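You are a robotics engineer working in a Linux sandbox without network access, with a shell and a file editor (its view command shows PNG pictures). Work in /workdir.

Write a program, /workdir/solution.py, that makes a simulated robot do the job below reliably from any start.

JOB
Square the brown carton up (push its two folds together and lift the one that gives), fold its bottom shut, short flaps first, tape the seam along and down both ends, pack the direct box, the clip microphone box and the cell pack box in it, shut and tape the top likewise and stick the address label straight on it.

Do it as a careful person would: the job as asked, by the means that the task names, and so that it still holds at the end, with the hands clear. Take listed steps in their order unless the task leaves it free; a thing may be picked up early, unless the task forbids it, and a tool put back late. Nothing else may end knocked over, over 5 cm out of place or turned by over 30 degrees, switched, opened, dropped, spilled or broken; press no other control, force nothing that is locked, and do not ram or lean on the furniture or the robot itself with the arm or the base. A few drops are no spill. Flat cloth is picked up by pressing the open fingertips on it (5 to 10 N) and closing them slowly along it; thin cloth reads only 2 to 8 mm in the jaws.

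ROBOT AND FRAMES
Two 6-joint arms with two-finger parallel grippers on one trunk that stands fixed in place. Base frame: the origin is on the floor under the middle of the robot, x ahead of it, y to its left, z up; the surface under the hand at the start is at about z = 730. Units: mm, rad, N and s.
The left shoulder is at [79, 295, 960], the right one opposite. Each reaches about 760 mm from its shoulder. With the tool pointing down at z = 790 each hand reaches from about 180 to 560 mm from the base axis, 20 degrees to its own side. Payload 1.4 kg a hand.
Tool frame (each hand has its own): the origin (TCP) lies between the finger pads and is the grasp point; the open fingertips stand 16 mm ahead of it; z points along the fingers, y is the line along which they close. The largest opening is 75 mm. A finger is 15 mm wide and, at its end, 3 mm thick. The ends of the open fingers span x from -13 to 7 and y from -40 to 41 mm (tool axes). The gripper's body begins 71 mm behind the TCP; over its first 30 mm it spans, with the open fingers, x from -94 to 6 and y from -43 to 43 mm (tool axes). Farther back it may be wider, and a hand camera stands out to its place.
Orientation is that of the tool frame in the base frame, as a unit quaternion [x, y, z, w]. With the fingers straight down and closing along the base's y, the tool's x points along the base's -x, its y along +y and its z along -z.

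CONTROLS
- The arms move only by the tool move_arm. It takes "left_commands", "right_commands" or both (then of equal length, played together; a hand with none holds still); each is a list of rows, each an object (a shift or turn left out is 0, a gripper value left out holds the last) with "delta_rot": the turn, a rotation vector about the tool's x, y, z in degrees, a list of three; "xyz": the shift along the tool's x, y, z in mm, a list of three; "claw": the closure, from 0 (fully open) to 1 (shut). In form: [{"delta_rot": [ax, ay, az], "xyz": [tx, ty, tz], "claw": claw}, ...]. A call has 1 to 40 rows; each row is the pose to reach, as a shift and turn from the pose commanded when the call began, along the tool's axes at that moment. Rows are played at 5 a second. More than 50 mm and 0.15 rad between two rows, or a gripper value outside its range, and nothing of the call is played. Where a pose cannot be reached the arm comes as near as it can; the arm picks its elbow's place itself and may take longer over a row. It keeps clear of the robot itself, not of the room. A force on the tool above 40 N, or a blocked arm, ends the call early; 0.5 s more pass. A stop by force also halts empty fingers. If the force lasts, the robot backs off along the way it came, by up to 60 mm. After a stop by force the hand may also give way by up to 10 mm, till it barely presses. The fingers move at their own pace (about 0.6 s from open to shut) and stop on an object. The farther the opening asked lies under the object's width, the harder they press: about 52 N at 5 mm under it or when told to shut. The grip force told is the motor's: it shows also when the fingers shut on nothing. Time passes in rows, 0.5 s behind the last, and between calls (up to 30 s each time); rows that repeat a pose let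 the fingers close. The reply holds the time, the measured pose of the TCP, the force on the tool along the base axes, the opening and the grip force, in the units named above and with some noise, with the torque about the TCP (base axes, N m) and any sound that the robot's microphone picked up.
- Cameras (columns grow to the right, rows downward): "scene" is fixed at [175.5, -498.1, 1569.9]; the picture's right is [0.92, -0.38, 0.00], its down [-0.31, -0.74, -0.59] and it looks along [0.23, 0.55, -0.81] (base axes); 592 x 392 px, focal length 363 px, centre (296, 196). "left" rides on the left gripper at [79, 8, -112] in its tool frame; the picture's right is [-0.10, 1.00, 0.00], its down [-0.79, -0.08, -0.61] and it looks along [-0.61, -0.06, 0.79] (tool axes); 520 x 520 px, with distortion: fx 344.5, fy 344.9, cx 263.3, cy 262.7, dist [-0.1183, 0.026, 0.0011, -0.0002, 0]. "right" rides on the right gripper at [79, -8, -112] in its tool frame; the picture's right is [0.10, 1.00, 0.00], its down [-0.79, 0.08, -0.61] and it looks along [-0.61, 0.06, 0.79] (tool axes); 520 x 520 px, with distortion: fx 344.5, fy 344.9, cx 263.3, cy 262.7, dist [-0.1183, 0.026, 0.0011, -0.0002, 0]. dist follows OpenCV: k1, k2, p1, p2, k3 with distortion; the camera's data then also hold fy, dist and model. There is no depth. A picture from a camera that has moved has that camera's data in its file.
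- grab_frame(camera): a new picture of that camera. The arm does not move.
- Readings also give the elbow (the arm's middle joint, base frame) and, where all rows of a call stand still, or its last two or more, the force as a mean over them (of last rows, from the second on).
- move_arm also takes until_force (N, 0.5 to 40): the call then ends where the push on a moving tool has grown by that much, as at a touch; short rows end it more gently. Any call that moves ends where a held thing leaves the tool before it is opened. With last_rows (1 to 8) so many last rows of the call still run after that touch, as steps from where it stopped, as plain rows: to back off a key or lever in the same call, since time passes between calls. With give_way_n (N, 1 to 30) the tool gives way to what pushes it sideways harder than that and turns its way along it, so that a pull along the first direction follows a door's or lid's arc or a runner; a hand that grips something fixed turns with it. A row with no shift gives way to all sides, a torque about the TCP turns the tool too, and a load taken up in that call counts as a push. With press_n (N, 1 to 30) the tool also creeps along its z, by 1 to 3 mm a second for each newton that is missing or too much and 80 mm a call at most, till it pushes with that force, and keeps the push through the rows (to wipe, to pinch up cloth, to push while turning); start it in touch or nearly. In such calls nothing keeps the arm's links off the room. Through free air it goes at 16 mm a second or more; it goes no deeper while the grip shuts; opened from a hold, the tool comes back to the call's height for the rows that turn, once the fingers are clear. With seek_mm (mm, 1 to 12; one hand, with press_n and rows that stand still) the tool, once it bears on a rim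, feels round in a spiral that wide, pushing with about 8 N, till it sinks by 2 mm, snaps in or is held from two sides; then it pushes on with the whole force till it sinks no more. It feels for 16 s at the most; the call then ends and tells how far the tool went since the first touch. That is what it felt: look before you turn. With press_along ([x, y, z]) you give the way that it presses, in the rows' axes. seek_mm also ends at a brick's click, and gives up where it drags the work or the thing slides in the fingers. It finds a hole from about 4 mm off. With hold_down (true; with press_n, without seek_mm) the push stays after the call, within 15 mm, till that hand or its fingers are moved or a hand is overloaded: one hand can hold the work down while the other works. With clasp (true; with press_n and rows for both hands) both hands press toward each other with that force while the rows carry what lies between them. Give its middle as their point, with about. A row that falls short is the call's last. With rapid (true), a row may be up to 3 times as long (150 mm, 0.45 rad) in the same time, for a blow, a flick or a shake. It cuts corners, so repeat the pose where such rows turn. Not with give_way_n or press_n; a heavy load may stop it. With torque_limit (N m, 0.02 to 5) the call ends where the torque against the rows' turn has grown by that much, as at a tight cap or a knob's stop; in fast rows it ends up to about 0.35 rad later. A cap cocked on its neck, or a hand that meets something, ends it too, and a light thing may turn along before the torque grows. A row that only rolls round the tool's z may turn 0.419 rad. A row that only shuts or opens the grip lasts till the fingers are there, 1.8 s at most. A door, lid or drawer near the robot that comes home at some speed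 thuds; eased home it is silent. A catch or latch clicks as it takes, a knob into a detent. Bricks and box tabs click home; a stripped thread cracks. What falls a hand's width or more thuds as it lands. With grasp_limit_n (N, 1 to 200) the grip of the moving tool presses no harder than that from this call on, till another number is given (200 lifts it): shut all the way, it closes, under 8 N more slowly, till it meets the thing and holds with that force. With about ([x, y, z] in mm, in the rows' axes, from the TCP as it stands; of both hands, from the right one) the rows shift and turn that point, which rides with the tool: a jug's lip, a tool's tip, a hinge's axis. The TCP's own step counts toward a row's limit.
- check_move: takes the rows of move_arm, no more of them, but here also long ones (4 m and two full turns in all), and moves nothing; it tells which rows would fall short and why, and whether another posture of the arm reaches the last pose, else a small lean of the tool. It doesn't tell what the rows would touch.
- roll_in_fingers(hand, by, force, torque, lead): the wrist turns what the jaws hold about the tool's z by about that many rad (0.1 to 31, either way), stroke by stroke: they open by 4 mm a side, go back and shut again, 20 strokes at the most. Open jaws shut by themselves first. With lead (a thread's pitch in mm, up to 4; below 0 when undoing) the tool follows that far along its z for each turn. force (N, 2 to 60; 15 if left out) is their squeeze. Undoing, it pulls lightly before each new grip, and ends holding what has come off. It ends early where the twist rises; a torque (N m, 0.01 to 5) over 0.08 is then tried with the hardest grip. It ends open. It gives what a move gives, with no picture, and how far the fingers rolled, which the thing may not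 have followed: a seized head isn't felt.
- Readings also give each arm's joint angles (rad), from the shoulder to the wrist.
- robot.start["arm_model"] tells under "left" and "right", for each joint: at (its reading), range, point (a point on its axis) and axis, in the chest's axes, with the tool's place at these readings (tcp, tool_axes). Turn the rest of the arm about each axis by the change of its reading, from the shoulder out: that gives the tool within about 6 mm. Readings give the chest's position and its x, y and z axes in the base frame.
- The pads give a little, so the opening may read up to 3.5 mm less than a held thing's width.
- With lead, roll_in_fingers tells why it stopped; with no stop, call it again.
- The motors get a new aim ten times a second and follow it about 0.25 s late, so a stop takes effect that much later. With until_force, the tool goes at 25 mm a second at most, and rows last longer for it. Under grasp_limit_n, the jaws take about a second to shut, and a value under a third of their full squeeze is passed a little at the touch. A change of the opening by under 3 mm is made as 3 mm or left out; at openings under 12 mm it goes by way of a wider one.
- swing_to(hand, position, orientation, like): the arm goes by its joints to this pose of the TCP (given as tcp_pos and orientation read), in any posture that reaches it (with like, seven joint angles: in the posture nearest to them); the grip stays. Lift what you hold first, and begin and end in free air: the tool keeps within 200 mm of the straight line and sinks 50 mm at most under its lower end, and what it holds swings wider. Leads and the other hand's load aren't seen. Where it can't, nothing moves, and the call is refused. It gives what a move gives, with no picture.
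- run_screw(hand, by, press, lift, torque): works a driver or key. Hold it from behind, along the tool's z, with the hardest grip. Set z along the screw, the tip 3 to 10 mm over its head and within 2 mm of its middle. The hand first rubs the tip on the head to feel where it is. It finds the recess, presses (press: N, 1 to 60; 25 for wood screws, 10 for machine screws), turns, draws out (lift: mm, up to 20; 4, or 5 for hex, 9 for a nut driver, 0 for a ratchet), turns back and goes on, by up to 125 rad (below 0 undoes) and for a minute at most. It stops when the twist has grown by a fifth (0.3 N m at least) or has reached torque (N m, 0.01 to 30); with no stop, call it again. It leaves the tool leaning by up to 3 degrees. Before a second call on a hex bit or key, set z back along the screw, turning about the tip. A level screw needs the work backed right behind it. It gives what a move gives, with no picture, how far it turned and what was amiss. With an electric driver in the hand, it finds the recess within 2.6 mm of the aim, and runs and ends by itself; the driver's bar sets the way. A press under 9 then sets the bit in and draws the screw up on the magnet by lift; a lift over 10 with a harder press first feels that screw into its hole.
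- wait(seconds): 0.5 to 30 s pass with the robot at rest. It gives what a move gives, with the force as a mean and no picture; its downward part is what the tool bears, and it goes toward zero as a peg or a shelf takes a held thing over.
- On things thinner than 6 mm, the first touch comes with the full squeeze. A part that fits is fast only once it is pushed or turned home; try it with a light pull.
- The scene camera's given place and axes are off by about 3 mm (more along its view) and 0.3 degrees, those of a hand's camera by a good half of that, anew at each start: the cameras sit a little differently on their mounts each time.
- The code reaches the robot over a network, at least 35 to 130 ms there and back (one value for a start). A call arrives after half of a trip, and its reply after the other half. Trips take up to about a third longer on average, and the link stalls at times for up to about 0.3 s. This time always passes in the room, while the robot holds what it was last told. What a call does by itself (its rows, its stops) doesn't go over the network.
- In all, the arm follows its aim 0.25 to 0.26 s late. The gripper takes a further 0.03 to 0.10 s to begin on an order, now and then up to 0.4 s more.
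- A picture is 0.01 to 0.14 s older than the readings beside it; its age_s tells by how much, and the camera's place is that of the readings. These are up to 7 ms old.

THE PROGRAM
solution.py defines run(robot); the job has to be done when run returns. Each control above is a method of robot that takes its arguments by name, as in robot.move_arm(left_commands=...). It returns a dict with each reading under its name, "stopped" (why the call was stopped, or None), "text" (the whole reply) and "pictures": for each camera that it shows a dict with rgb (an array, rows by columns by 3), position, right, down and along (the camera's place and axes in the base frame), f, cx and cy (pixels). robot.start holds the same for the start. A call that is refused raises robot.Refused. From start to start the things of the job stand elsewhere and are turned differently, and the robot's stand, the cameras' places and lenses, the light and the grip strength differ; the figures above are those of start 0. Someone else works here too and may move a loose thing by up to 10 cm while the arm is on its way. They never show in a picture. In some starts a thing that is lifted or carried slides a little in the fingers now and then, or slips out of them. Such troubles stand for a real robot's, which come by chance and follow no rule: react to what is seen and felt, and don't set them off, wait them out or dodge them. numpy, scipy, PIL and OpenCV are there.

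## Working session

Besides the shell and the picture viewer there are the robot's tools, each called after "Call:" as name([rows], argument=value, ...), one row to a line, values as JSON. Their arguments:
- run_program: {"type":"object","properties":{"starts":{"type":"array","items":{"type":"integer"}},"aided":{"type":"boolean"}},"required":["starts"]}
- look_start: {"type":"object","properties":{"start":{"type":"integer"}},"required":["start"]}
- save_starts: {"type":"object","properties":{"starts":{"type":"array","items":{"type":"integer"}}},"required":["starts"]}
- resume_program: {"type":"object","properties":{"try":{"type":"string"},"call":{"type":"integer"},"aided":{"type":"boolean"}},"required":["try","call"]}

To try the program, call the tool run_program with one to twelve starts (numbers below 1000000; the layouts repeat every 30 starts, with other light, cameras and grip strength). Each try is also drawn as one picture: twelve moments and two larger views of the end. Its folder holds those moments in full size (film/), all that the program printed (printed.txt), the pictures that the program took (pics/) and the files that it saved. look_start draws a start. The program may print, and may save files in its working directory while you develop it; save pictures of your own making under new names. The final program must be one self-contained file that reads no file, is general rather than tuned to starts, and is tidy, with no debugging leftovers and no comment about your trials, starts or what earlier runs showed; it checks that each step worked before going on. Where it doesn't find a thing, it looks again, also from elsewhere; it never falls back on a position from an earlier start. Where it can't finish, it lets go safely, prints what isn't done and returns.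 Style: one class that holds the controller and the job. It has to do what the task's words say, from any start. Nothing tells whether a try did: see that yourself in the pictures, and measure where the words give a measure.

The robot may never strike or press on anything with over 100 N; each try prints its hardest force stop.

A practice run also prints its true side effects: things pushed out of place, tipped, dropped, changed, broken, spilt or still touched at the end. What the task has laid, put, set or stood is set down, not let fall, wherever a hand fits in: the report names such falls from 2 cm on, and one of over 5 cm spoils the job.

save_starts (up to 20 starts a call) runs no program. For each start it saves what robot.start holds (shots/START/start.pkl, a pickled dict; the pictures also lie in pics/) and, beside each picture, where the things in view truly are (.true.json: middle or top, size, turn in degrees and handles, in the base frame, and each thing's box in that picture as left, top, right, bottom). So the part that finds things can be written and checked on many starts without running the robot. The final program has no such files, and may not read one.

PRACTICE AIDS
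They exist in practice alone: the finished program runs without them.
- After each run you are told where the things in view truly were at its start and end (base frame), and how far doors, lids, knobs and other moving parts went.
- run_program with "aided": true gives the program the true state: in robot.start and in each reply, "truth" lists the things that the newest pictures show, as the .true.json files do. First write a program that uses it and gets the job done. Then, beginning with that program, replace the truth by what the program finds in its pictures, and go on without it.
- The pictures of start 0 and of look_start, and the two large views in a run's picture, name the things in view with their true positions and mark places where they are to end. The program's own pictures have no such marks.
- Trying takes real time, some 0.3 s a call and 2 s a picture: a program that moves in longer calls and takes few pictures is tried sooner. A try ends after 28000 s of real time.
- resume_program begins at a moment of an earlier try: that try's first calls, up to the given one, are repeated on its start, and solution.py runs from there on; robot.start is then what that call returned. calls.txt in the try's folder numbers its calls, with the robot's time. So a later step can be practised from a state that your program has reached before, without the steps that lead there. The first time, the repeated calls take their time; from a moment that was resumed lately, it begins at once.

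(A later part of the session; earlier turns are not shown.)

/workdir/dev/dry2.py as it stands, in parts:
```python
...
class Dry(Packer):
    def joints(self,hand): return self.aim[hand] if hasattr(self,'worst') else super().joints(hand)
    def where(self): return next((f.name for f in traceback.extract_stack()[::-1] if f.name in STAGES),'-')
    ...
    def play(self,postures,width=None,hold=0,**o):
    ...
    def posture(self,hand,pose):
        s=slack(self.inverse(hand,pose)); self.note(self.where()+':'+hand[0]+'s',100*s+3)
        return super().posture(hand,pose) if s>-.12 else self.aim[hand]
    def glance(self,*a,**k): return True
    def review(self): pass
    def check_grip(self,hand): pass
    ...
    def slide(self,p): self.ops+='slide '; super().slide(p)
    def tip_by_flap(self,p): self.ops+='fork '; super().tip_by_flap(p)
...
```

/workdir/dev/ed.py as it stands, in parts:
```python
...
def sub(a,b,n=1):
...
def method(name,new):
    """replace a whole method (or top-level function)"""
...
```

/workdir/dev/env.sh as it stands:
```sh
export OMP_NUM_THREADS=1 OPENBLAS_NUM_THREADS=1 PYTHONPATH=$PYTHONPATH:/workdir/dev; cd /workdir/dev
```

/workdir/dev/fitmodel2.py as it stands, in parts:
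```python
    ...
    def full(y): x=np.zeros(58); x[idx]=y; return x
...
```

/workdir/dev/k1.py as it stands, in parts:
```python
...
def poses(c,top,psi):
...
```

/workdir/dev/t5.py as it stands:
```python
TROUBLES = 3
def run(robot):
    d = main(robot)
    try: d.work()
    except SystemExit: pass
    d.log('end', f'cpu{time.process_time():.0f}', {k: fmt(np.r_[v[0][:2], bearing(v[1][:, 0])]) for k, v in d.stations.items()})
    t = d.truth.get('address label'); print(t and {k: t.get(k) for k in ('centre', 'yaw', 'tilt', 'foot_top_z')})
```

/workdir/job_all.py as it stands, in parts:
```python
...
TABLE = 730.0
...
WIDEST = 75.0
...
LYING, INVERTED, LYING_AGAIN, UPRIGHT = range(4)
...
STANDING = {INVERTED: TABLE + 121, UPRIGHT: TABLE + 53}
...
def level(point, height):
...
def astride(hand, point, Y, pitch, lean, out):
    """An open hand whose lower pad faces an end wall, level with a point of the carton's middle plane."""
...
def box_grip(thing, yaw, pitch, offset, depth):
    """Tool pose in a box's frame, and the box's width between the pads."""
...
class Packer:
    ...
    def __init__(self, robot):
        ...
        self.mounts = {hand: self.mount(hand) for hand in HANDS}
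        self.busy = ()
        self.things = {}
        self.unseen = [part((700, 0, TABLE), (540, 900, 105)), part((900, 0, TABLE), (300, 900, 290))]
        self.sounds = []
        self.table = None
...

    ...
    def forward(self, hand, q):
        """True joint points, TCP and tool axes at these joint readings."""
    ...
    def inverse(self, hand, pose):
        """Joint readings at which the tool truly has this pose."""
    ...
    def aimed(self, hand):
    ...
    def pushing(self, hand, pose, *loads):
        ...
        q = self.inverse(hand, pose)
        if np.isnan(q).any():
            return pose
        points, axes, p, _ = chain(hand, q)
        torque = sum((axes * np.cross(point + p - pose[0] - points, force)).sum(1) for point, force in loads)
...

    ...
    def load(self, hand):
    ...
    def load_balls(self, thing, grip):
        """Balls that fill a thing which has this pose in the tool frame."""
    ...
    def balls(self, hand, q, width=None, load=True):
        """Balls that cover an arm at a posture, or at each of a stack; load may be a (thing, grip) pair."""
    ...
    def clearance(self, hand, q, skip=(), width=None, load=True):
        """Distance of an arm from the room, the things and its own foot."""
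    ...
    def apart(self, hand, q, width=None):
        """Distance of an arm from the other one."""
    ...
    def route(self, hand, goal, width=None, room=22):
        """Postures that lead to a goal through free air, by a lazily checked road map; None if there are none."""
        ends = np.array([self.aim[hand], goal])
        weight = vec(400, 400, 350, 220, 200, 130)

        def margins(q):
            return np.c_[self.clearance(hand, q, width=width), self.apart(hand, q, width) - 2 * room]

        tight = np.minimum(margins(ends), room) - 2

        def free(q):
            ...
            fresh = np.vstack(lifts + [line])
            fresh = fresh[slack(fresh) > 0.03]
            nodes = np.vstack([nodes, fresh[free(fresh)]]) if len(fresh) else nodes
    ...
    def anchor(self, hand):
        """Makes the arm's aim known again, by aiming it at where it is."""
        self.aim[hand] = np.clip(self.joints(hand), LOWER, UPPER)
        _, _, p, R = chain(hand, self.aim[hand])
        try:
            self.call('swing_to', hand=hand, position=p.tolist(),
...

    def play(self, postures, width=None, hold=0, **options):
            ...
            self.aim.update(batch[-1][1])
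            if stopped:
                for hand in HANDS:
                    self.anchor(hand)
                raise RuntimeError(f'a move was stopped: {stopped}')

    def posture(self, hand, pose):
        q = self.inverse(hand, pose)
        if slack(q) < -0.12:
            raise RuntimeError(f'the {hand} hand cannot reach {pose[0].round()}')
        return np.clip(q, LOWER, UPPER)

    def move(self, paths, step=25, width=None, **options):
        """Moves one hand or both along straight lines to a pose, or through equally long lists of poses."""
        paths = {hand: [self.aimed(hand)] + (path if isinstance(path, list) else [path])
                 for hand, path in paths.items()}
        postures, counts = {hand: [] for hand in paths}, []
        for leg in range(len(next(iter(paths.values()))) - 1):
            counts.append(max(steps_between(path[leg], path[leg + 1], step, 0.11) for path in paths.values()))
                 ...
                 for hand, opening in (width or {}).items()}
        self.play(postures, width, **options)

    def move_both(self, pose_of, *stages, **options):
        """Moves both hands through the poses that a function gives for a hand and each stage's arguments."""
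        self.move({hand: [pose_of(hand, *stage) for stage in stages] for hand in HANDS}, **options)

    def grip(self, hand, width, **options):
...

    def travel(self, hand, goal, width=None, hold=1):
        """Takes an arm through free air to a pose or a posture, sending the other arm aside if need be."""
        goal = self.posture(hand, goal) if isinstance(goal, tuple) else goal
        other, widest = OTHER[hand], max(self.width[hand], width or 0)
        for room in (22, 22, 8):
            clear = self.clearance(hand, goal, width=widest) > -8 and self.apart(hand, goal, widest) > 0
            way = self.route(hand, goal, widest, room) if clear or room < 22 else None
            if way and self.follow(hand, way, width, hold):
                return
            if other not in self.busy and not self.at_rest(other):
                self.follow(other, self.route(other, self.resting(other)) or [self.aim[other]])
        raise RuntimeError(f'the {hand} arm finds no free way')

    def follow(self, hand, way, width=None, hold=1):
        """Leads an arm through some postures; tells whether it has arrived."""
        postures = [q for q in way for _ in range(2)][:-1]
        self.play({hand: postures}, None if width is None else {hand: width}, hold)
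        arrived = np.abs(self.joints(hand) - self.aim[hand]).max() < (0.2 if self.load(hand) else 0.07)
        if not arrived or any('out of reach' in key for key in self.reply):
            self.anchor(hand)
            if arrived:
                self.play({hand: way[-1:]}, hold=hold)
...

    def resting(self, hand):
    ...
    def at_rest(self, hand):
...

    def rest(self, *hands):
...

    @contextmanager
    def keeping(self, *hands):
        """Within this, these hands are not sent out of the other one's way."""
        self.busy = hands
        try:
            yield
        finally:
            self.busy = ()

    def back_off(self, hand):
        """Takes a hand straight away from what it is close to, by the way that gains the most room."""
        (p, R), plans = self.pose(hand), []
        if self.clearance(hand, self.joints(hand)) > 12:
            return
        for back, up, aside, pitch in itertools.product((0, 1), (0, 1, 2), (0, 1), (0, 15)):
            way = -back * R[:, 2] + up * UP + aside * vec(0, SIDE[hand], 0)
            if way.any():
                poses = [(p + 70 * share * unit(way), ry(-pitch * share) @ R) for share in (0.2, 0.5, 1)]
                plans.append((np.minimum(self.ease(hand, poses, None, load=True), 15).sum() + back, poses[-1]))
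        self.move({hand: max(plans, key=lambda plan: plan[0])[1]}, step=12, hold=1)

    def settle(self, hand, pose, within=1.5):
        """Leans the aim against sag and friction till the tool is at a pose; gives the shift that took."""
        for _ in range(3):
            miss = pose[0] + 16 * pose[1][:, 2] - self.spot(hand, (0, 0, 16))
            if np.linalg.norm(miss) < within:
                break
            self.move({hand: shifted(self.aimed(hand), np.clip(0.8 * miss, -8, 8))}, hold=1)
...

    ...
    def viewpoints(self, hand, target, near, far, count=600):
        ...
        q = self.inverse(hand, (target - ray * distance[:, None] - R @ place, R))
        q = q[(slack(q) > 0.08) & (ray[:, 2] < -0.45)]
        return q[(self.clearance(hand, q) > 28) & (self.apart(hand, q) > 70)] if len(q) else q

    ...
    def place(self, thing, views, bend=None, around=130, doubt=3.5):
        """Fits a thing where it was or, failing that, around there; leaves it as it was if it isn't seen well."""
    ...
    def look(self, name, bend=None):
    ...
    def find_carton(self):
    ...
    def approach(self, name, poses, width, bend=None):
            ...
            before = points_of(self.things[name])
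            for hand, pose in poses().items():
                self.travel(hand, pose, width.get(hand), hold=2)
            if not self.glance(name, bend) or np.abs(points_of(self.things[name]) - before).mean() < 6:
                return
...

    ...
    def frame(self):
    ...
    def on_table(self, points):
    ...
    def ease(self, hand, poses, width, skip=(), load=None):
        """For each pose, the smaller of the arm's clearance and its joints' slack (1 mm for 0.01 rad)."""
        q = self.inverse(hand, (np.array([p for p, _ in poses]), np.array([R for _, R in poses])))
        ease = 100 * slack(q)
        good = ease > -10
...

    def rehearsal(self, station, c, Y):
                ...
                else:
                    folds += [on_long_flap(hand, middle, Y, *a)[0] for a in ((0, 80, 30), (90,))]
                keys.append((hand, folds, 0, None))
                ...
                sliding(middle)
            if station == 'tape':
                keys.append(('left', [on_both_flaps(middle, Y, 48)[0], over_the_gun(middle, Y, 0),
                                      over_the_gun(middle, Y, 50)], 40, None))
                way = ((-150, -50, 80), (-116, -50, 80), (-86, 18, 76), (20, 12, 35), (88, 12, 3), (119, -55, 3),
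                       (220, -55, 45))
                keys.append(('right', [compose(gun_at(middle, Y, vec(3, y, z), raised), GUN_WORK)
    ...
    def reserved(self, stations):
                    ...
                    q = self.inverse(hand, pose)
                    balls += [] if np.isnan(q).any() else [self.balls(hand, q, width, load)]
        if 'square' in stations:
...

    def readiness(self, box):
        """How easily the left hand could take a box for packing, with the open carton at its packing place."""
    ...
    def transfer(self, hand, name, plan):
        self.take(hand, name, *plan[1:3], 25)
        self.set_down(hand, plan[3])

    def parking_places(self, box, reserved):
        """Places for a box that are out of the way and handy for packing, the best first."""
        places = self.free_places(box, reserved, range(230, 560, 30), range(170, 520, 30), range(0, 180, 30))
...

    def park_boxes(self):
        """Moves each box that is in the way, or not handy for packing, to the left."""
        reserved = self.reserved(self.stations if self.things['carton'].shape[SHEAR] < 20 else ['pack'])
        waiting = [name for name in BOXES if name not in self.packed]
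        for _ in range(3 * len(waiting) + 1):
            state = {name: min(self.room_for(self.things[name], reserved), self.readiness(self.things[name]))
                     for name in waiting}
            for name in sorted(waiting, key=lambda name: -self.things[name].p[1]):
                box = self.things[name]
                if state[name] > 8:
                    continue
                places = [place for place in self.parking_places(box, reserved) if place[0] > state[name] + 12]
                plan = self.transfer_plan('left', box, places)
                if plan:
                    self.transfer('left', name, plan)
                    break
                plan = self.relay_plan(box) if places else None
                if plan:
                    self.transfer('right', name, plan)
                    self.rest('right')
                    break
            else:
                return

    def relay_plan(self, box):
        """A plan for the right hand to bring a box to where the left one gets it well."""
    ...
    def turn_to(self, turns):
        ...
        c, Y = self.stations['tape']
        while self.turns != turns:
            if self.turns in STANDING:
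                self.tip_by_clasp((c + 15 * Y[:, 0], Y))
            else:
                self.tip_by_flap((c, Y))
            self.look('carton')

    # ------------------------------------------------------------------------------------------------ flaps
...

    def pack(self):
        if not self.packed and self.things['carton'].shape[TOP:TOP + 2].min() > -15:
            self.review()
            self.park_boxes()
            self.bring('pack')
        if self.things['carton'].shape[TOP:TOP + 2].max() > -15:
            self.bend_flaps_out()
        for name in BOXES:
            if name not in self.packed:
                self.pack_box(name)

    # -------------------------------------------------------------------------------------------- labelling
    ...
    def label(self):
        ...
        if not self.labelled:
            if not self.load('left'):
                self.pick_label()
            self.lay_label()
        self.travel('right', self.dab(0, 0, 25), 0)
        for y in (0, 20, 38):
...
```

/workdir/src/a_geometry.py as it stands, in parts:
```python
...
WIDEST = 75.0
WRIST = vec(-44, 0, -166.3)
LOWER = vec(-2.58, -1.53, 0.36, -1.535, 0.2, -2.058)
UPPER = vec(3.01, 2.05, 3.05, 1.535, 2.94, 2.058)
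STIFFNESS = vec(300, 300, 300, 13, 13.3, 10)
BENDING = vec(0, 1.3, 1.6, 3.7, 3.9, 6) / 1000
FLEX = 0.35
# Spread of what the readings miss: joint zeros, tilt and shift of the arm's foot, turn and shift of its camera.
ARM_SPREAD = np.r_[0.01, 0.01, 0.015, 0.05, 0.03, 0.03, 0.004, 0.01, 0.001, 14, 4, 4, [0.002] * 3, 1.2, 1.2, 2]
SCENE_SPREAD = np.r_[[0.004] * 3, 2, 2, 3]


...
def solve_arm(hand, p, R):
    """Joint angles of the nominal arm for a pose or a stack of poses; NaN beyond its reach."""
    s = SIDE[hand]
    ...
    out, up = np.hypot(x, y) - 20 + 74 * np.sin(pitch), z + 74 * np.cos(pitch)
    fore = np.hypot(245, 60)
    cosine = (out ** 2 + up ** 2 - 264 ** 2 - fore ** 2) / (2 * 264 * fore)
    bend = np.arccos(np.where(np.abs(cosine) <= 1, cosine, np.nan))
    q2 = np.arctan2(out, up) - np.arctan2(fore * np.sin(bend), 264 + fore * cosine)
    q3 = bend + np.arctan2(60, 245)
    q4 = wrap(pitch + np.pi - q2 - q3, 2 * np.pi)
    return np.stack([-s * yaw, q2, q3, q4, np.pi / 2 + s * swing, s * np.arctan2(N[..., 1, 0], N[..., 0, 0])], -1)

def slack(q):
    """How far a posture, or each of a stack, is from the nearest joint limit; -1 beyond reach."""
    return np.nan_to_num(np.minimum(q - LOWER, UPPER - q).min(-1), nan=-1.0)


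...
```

```bash
. /workdir/dev/env.sh; cat ed.py; cp -r ../src ../src_bak2; cat > /tmp/e.py <<'E'
from ed import *
sub('''    """Joint angles of the nominal arm for a pose or a stack of poses; NaN beyond its reach."""''',
    '''    """Joint angles of the nominal arm for a pose or a stack of poses; beyond its reach the elbow passes its limit."""''')
sub('''    fore = np.hypot(245, 60)
    cosine = (out ** 2 + up ** 2 - 264 ** 2 - fore ** 2) / (2 * 264 * fore)
    bend = np.arccos(np.where(np.abs(cosine) <= 1, cosine, np.nan))
    q2 = np.arctan2(out, up) - np.arctan2(fore * np.sin(bend), 264 + fore * cosine)
    q3 = bend + np.arctan2(60, 245)
    q4 = wrap(pitch + np.pi - q2 - q3, 2 * np.pi)
''','''    bend = np.arccos(np.clip((out ** 2 + up ** 2 - 264 ** 2 - FOREARM ** 2) / (2 * 264 * FOREARM), -1, 1))
    q2 = np.arctan2(out, up) - np.arctan2(FOREARM * np.sin(bend), 264 + FOREARM * np.cos(bend))
    q3 = bend + STRAIGHT
    q4 = wrap(pitch + np.pi - q2 - q3, 2 * np.pi)
    q3 = q3 - np.maximum(np.hypot(out, up) - 264 - FOREARM, 0) / 100
''')
sub('''    """How far a posture, or each of a stack, is from the nearest joint limit; -1 beyond reach."""
    return np.nan_to_num(np.minimum(q - LOWER, UPPER - q).min(-1), nan=-1.0)
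''','''    """How far a posture, or each of a stack, is from a joint limit (0.01 rad) or from a stretched arm (mm)."""
    reach = np.sqrt(264 ** 2 + FOREARM ** 2 + 2 * 264 * FOREARM * np.cos(q[..., 2] - STRAIGHT))
    return np.minimum(100 * np.minimum(q - LOWER, UPPER - q).min(-1), 510 - reach)
''')
sub('''WRIST = vec(-44, 0, -166.3)
''','''WRIST = vec(-44, 0, -166.3)
FOREARM, STRAIGHT = np.hypot(245, 60), np.arctan2(60, 245)
''')
sub('''FLEX = 0.35
''','''FLEX = 0.35
# Small turns that the tool may take where the arm does not reach a pose, with their angles.
LEANS = [(turn(np.radians(angle) * unit(vec(*axis))), angle) for angle in (1, 2, 3.5, 5, 7, 9, 12)
         for axis in itertools.product((-1, 0, 1), repeat=3) if any(axis)]
''')
sub('''        if np.isnan(q).any():
            return pose
''','''        if slack(q) < -12:
            return pose
''')
sub("fresh[slack(fresh) > 0.03]","fresh[slack(fresh) > 3]")
sub("(slack(q) > 0.08)","(slack(q) > 8)")
sub('''        """For each pose, the smaller of the arm's clearance and its joints' slack (1 mm for 0.01 rad)."""''','''        """For each pose, the smaller of the arm's clearance and its slack."""''')
sub("ease = 100 * slack(q)","ease = slack(q)")
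sub("balls += [] if np.isnan(q).any() else [self.balls(hand, q, width, load)]","balls += [self.balls(hand, q, width, load)] if slack(q) > -12 else []")
method('posture','''    def posture(self, hand, pose):
        """Joint readings for a pose; at the limits of the arm the tool leans a little about its fingertips."""
        q = self.inverse(hand, pose)
        if slack(q) < 0:
            R = np.array([lean for lean, _ in LEANS]) @ pose[1]
            q = self.inverse(hand, (pose[0] + 16 * (pose[1][:, 2] - R[..., 2]), R))
            worth = np.minimum(slack(q), 0) + 0.001 * slack(q) - 0.3 * vec(*[angle for _, angle in LEANS])
            q = q[worth.argmax()]
        if slack(q) < -6:
            raise RuntimeError(f'the {hand} hand cannot reach {pose[0].round()}')
        return np.clip(q, LOWER, UPPER)
''')
sub('''            if stopped:
                for hand in HANDS:
                    self.anchor(hand)
                raise RuntimeError(f'a move was stopped: {stopped}')
''','''            self.adrift.update(hand for hand in HANDS for key in self.reply if f'{hand} hand out of reach' in key)
            if stopped:
                for hand in HANDS:
                    self.anchor(hand)
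                raise RuntimeError(f'a move was stopped: {stopped}')
''')
sub('''        self.aim[hand] = np.clip(self.joints(hand), LOWER, UPPER)
        _, _, p, R''','''        self.aim[hand] = np.clip(self.joints(hand), LOWER, UPPER)
        self.adrift.discard(hand)
        _, _, p, R''')
sub('''        self.busy = ()
        self.things = {}
''','''        self.busy = ()
        self.adrift = set()
        self.things = {}
''')
sub('''        self.play(postures, width, **options)

    def move_both''','''        self.play(postures, width, **options)
        for hand in self.adrift.intersection(paths):
            if np.linalg.norm(self.pose(hand)[0] - self.aimed(hand)[0]) > 35:
                raise RuntimeError(f'the {hand} hand has not come to its aim')

    def move_both''')
method('travel','''    def travel(self, hand, goal, width=None, hold=1):
        """Takes an arm through free air to a pose or a posture, sending the other arm aside if need be."""
        goal = self.posture(hand, goal) if isinstance(goal, tuple) else goal
        other, widest = OTHER[hand], max(self.width[hand], width or 0)
        if hand in self.adrift:
            self.anchor(hand)
        for room in (22, 22, 22, 8):
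            clear = self.clearance(hand, goal, width=widest) > -8 and self.apart(hand, goal, widest) > 0
            way = self.route(hand, goal, widest, room) if clear or room < 22 else None
            if way and self.follow(hand, way, width, hold):
                return
            if other not in self.busy and not self.at_rest(other):
                self.follow(other, self.route(other, self.resting(other)) or [self.aim[other]])
        raise RuntimeError(f'the {hand} arm finds no free way')

    def gather(self, poses, width):
        """Takes one hand or both through free air to their poses."""
        for k, (hand, pose) in enumerate(poses.items()):
            with self.keeping(*list(poses)[:k]):
                self.travel(hand, pose, width.get(hand), hold=2)
''')
sub("if not arrived or any('out of reach' in key for key in self.reply):","if not arrived or hand in self.adrift:")
sub('''        self.busy = hands
        try:
            yield
        finally:
            self.busy = ()
''','''        before, self.busy = self.busy, self.busy + hands
        try:
            yield
        finally:
            self.busy = before
''')
sub('''            for hand, pose in poses().items():
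                self.travel(hand, pose, width.get(hand), hold=2)
''','''            self.gather(poses(), width)
''')
sub('''        for hand in HANDS:
            self.travel(hand, aim(hand, 0, 0, 40), 0, hold=2)
''','''        self.gather({hand: aim(hand, 0, 0, 40) for hand in HANDS}, dict.fromkeys(HANDS, 0))
''')
sub('''        def margins(q):
            return np.c_[self.clearance(hand, q, width=width), self.apart(hand, q, width) - 2 * room]
''','''        def margins(q):
            _, p, R = self.forward(hand, q)
            over_table = self.on_table((p + R @ load.grip[0])[:, None]) - 30 if load else np.full(len(q), room)
            return np.c_[self.clearance(hand, q, width=width), self.apart(hand, q, width) - 2 * room, over_table]
''')
sub('''        ends = np.array([self.aim[hand], goal])
''','''        ends, load = np.array([self.aim[hand], goal]), self.load(hand)
''')
sub('''        """Postures that lead to a goal through free air, by a lazily checked road map; None if there are none."""''',
'''        """Postures that lead to a goal through free air and keep a load over the table; None if there are none."""''')
sub("for a in ((0, 80, 30), (90,))]","for a in ((0, 56, 22), (90,))]")
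# staging of boxes
method('readiness','''    @contextmanager
    def supposing(self, **changes):
        """Within this, the named things are thought replaced, or gone."""
        present = self.things
        self.things = {name: thing for name, thing in {**present, **changes}.items() if thing}
        try:
            yield
        finally:
            self.things = present

    def carton_for_packing(self):
        """The open carton where it is, or will be, while it is packed."""
        carton = self.things['carton']
        if self.turns == UPRIGHT and carton.shape[TOP:TOP + 2].min() < -15:
            return carton
        return self.posed_carton(UPRIGHT, *self.stations['pack'], np.r_[90, [90] * 4, -40, -40, 0, 0])

    def readiness(self, box, direct=True):
        """How easily the left hand could take a box for packing; unless direct, any grip counts for a little."""
        opening = 2 * box.parts[0].half[1] + 20
        with self.supposing(carton=self.carton_for_packing()):
            ease = self.grip_ease('left', box, self.packing_grips(box), opening).max()
            if ease < 9 and not direct:
                grips = [box_grip(box, yaw, pitch, 0, 18)[0] for yaw in (0, 180) for pitch in (0, 24, 45)]
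                ease = max(ease, min(self.grip_ease('left', box, grips, opening).max(), 9))
        return ease
''')
method('parking_places','''    def parking_places(self, box, reserved, direct):
        """Places for a box that are out of the way and handy for packing, each with its worth, the best first."""
        places = self.free_places(box, reserved, range(230, 680, 30), range(140, 520, 30), range(0, 180, 30))
        places = sorted(places, key=lambda place: 0.02 * place[1].p[0] - min(place[0], 20))[:220]
        places = [(min(room, self.readiness(moved, direct), 20), moved) for room, moved in places]
        return sorted(places, key=lambda place: -place[0] - 0.02 * place[1].p[1])

    def room_to_pack(self, box, others, reserved):
        """Balls that fill the room for the next box and the hand on it, from which the other boxes have to keep."""
        if min(self.room_for(box, reserved), self.readiness(box)) < 6:
            with self.supposing(**dict.fromkeys(others)):
                places = self.parking_places(box, reserved, True)[:30]
            box = max(places, default=(0, box), key=lambda place: place[0] + 0.2 * min(self.readiness(place[1]), 10))[1]
        grips, opening = self.packing_grips(box), 2 * box.parts[0].half[1] + 20
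        with self.supposing(carton=self.carton_for_packing(), **dict.fromkeys(others)):
            p, R = compose((box.p, box.R), grips[self.grip_ease('left', box, grips, opening).argmax()])
        hand = hand_balls('left', opening)
        return np.vstack([np.c_[p + hand[:, :3] @ R.T, hand[:, 3]], self.load_balls(box, (box.p, box.R))])
''')
method('park_boxes','''    def park_boxes(self):
        """Moves the boxes that are in the way to the left, and the next one to be packed to where it is handy."""
        waiting = [name for name in BOXES if name not in self.packed]
        reserved = self.reserved(self.stations if self.turns != UPRIGHT else ['pack'])
        rooms = dict.fromkeys(waiting, np.vstack([reserved, self.room_to_pack(self.things[waiting[0]], waiting[1:], reserved)]))
        rooms[waiting[0]] = reserved
        for _ in range(3 * len(waiting) + 1):
            for name in sorted(waiting, key=lambda name: -self.things[name].p[1]):
                box, direct = self.things[name], name == waiting[0]
                state = min(self.room_for(box, rooms[name]), self.readiness(box, direct))
                if state > 5:
                    continue
                places = [place for place in self.parking_places(box, rooms[name], direct) if place[0] > state + 6]
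                plan = self.transfer_plan('left', box, places)
                if plan:
                    self.transfer('left', name, plan)
                    break
                plan = self.relay_plan(box) if places else None
                if plan:
                    self.transfer('right', name, plan)
                    self.rest('right')
                    break
            else:
                return
''')
method('pack','''    def pack(self):
        self.review()
        for name in BOXES:
            if name not in self.packed:
                self.park_boxes()
                if self.things['carton'].shape[TOP:TOP + 2].min() > -15:
                    self.bring('pack')
                if self.things['carton'].shape[TOP:TOP + 2].max() > -15:
                    self.bend_flaps_out()
                self.pack_box(name)
''')
sub('''                self.tip_by_flap((c, Y))
            self.look('carton')
''','''                self.tip_by_flap((c, Y))
            self.find_carton()
''')
E
python3 /tmp/e.py; grep -n "slack" ../src/*.py | cut -c1-150; grep -n "^def turn\|^def unit\|^import\|^from" -A0 ../src/a_geometry.py; sed -i 's/s=slack(self.inverse(hand,pose)); self.note(self.where()+.:.+hand\[0\]+.s.,100\*s+3)/s=slack(self.inverse(hand,pose)); self.note(self.where()+":"+hand[0]+"s",s+6)/; s/return super().posture(hand,pose) if s>-.12 else self.aim\[hand\]/return super().posture(hand,pose)/' dry2.py; sed -i 's/    def review(self): pass/    def review(self): pass\n    def find_carton(self): pass/' dry2.py; grep -n "slack" dry2.py off.py | cut -c1-160
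```

```text
import glob
def sub(a,b,n=1):
    hits=[(f,open(f).read()) for f in sorted(glob.glob('/workdir/src/*.py'))]
    total=sum(s.count(a) for _,s in hits); assert total==n,(a[:70],total)
    for f,s in hits:
        if a in s: open(f,'w').write(s.replace(a,b))
def method(name,new):
    """replace a whole method (or top-level function)"""
    import re
    for f in sorted(glob.glob('/workdir/src/*.py')):
        s=open(f).read(); m=re.search(r'^( *)def '+name+r'\(.*\n(?:(?:\1 +.*|)\n)*',s,re.M)
        if m:
            old=m.group(0); tail=old[len(old.rstrip('\n')):]
            open(f,'w').write(s[:m.start()]+(new.strip('\n')+tail if new else '')+s[m.end():]); return
    raise KeyError(name)
../src/a_geometry.py:182:def slack(q):
../src/b_motion.py:68:        if slack(q) < -12:
../src/b_motion.py:155:            fresh = fresh[slack(fresh) > 3]
../src/b_motion.py:235:        if slack(q) < 0:
../src/b_motion.py:238:            worth = np.minimum(slack(q), 0) + 0.001 * slack(q) - 0.3 * vec(*[angle for _, angle in LEANS])
../src/b_motion.py:240:        if slack(q) < -6:
../src/c_vision.py:266:        q = q[(slack(q) > 8) & (ray[:, 2] < -0.45)]
../src/d_stations.py:25:        """For each pose, the smaller of the arm's clearance and its slack."""
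../src/d_stations.py:27:        ease = slack(q)
../src/d_stations.py:86:        """The least room, slack and support that a place offers for its work."""
../src/d_stations.py:130:                    balls += [self.balls(hand, q, width, load)] if slack(q) > -12 else []
6:import copy
7:import itertools
8:from contextlib import contextmanager
9:from types import SimpleNamespace
--
11:import cv2
12:import numpy as np
13:from scipy.sparse.csgraph import dijkstra
14:from scipy.spatial.transform import Rotation
--
23:def unit(v):
--
66:def turn(rotation_vector):
--
70:def turn_between(a, b):
dry2.py:30:        s=slack(self.inverse(hand,pose)); self.note(self.where()+":"+hand[0]+"s",s+6)
```

```bash
. /workdir/dev/env.sh; cat > /tmp/e.py <<'E'
from ed import *
sub('''        if station == 'tape':
            keys += [(hand, [astride(hand, level(c, 851) + Y @ vec(-44, 0, 0), Y, 62, 45, 15),
                             astride(hand, level(c, 848) + Y @ vec(15, 0, 0), Y, -10, 45, 15)], WIDEST, None)
                     for hand in HANDS]
''','''        if station == 'tape' or (station == 'turn' and self.turns == INVERTED):
            keys += [(hand, [astride(hand, level(c, 851) + Y @ vec(-44, 0, 0), Y, 62, 45, 15),
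                             astride(hand, level(c, 848) + Y @ vec(15, 0, 0), Y, -10, 45, 15)], WIDEST, None)
                     for hand in HANDS]
        elif station == 'turn':
            tipping(level(c, TABLE + 74))
        if station == 'tape':
''')
sub('''        while self.turns != turns:
            if self.turns in STANDING:
''','''        while self.turns != turns:
            if self.comfort('turn', *self.frame()) < -8:
                self.slide((c, Y))
            if self.turns in STANDING:
''')
sub('''            if not self.load('left'):
                self.pick_label()
''','''            if not self.load('left'):
                self.bring('tape')
                self.pick_label()
''')
E
python3 /tmp/e.py; timeout 575 python3 dry2.py 'S_*' -v 2>&1 | grep -v "The label"
```

```text
 0 17s t(405,-128,-5) p(416,45,0) s(440,-136,0) rgu lcl lce d(440,-136,0)fork rgu fork slide ldi lcl lce slide rgu rgu fold_long_flaps:ls6 lay_tape:rs4 lay_tape:rcfee-7
61 18s t(411,-134,-5) p(420,45,0) s(452,-160,-4) rgu lce lcl ldi d(422,-115,31)d(452,-160,-4)fork rgu fork slide ldi lcl lce slide rgu rgu fold_long_flaps:ls3
62 22s t(423,-116,-1) p(410,45,0) s(440,-106,4) rgu ldi lcl rce lce d(412,-147,93)d(430,-121,35)d(440,-106,4)fork rgu fork slide ldi lcl lce slide rgu rgu fold_long_flaps:ls1
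33 18s t(417,-134,-5) p(432,45,0) s(464,-160,-2) rgu lcl ldi lce d(464,-160,-2)fork rgu fork slide ldi lcl lce slide rgu rgu fold_long_flaps:ls4
34 20s t(417,-134,-5) p(432,45,0) s(440,-130,0) rgu ldi rce lce d(440,-130,-0)fork rgu fork slide ldi lcl lcl lce slide rgu rgu take:lcfee7 fold_long_flaps:ls3 lay_tape:rs7
35 18s t(428,-110,-1) p(410,45,0) s(440,-82,8) rgu ldi lce lcl d(440,-82,8)fork rgu fork slide ldi lcl lce slide rgu rgu fold_long_flaps:ls2
36 20s t(423,-122,-3) p(410,45,0) s(440,-100,6) rgu lce ldi d(440,-100,6)fork rgu fork slide ldi lcl lce slide rgu rgu fold_long_flaps:ls-9 lay_tape:rs8
38 17s t(423,-122,-1) p(410,45,0) s(483,-210,-0) rgu lce lcl rdi ldi fork rgu fork slide ldi lcl lce slide rgu rgu overfold:rs0 fold_long_flaps:ls3
39 18s t(423,-110,-1) p(416,45,0) s(474,-146,-3) rgu lcl ldi fork rgu fork slide ldi lcl lce lce slide rgu rgu fold_long_flaps:ls8
40 19s t(417,-116,-3) p(410,45,0) s(440,-106,4) rgu lcl ldi lce d(410,-196,14)d(440,-106,4)fork rgu fork slide ldi lcl lce slide rgu rgu fold_long_flaps:ls0
12 32s t(428,-110,3) p(387,51,2) s(398,-226,-12) rgu ldi lcl rce lce d(398,-226,-12)fork rgu fork slide ldi lcl lce slide rgu rgu square:lcfee1 lay_tape:rcfee8
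43 17s t(422,-110,-1) p(426,39,0) s(480,-160,0) rgu lcl lce ldi d(480,-160,-0)fork rgu fork slide ldi lcl lce lce slide rgu rgu 
44 20s t(428,-110,-1) p(416,15,0) s(387,-160,0) rgu lce d(387,-160,-0)fork rgu fork slide ldi lcl lce slide rgu rgu 
46 16s t(434,-122,-1) p(420,39,0) s(429,-157,-0) rgu ldi lcl lce fork rgu fork slide ldi lcl lce slide rgu rgu fold_long_flaps:ls1
47 23s t(428,-110,-1) p(428,51,0) s(387,-160,0) ldi lcl lce d(412,-186,25)d(387,-160,0)fork rgu fork slide ldi lcl lce lce slide rgu 
49 17s t(423,-122,-3) p(420,45,0) s(440,-130,0) rgu ldi lcl lce d(440,-130,-0)fork rgu fork slide ldi lcl lce lce slide rgu rgu fold_long_flaps:ls2
22 2s t(440,-110,3) p(450,69,0) s(480,-154,2)  FAIL there is no place for the gun ['prepare', 'ready_gun']
```

```bash
. /workdir/dev/env.sh; cat > /tmp/e.py <<'E'
from ed import *
method('park_boxes','''    def parking_plan(self, box, reserved, urgent):
        """The hand and the plan to move a box, or None; unless it is urgent, the box may wait where it is less handy."""
        state, places = min(self.room_for(box, reserved), self.readiness(box, urgent)), []
        if state > 5:
            return None
        for direct, least in [(True, state + 4)] if urgent else [(True, 5), (False, state + 4)]:
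            places = [place for place in self.parking_places(box, reserved, direct) if place[0] > least]
            plan = self.transfer_plan('left', box, places)
            if plan:
                return 'left', plan
        plan = self.relay_plan(box) if places else None
        return plan and ('right', plan)

    def park_boxes(self):
        """Moves the boxes that are in the way to the left, and the next one to be packed to where it is handy."""
        first, *others = [name for name in BOXES if name not in self.packed]
        reserved = self.reserved(self.stations if self.turns != UPRIGHT else ['pack'])
        wider = np.vstack([reserved, self.room_to_pack(self.things[first], others, reserved)])
        for _ in range(4 + 3 * len(others)):
            for name in sorted([first] + others, key=lambda name: -self.things[name].p[1]):
                move = self.parking_plan(self.things[name], reserved if name == first else wider, name == first)
                if move:
                    self.transfer(move[0], name, move[1])
                    break
            else:
                return
''')
sub('''        self.set_down(hand, plan[3])
''','''        self.set_down(hand, plan[3])
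        if hand == 'right':
            self.rest(hand)
''')
E
python3 /tmp/e.py; timeout 575 python3 dry2.py 'S_*' -v 2>&1 | grep -v "The label" | sed 's/fold_long_flaps:ls[-0-9]*//; s/ t(.* s([-0-9,]*)//'
```

```text
 0 16s rgu lcl lce d(440,-136,0)fork rgu fork slide ldi lcl lce slide rgu rgu  lay_tape:rs4 lay_tape:rcfee-7
61 17s rgu lce lcl ldi d(422,-115,31)d(452,-160,-4)fork rgu fork slide ldi lcl lce slide rgu rgu 
62 21s rgu ldi lcl rce lce d(412,-147,93)d(430,-121,35)d(440,-106,4)fork rgu fork slide ldi lcl lce slide rgu rgu 
33 16s rgu lcl ldi lce d(464,-160,-2)fork rgu fork slide ldi lcl lce slide rgu rgu 
34 20s rgu ldi rce lce d(440,-130,-0)fork rgu fork slide ldi lcl lcl lce slide rgu rgu take:lcfee7  lay_tape:rs7
35 17s rgu ldi lce lcl d(440,-82,8)fork rgu fork slide ldi lcl lce slide rgu rgu 
36 19s rgu lce ldi d(440,-100,6)fork rgu fork slide ldi lcl lce slide rgu rgu  lay_tape:rs8
38 16s rgu lce lcl rdi ldi fork rgu fork slide ldi lcl lce slide rgu rgu overfold:rs0 
39 16s rgu lcl ldi fork rgu fork slide ldi lcl lce lce slide rgu rgu 
40 16s rgu lcl ldi lce d(410,-196,14)d(440,-106,4)fork rgu fork slide ldi lcl lce slide rgu rgu 
12 34s rgu ldi lcl rce lce d(398,-226,-12)fork rgu fork slide ldi lcl lce slide rgu rgu square:lcfee1 lay_tape:rcfee8
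43 16s rgu lcl lce ldi d(480,-160,-0)fork rgu fork slide ldi lcl lce lce slide rgu rgu 
44 20s rgu lce d(387,-160,-0)fork rgu fork slide ldi lcl lce slide rgu rgu 
46 15s rgu ldi lcl lce fork rgu fork slide ldi lcl lce slide rgu rgu 
47 21s ldi lcl lce d(412,-186,25)d(387,-160,0)fork rgu fork slide ldi lcl lce slide rgu 
49 16s rgu ldi lcl lce d(440,-130,-0)fork rgu fork slide ldi lcl lce lce slide rgu rgu 
22 2s  FAIL there is no place for the gun ['prepare', 'ready_gun']
```

```bash
cd /workdir; sed -i 's/TROUBLES = 3/TROUBLES = 5/' dev/t5.py; python3 dev/b.py t5; python3 -m pyflakes solution.py 2>&1 | head; cat > dev/tr.sh <<'E'
#!/bin/bash
# tr.sh [run] : troubles and ends of the last run call
N=${1:-$(ls /workdir/runs | grep -v S_ | tail -1 | cut -c1-3)}
for R in /workdir/runs/${N}_*; do echo "#### ${R##*/}"; grep -n "TROUBLE\|EXTRA\|The label is\|Not done\|The carton is\|INJECT" $R/log.txt | sed "s/a move was stopped: //; s/; the commanded pose is now the measured one//; s/(the readings are from after the stop)//; s/'f', //g; s/'//g; s/, approached as far as the arm can//" | cut -c1-${W:-230}; grep -A30 Traceback $R/printed.txt | tail -5; done
E
chmod +x dev/tr.sh
```

```text
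python3.13: No module named pyflakes
```

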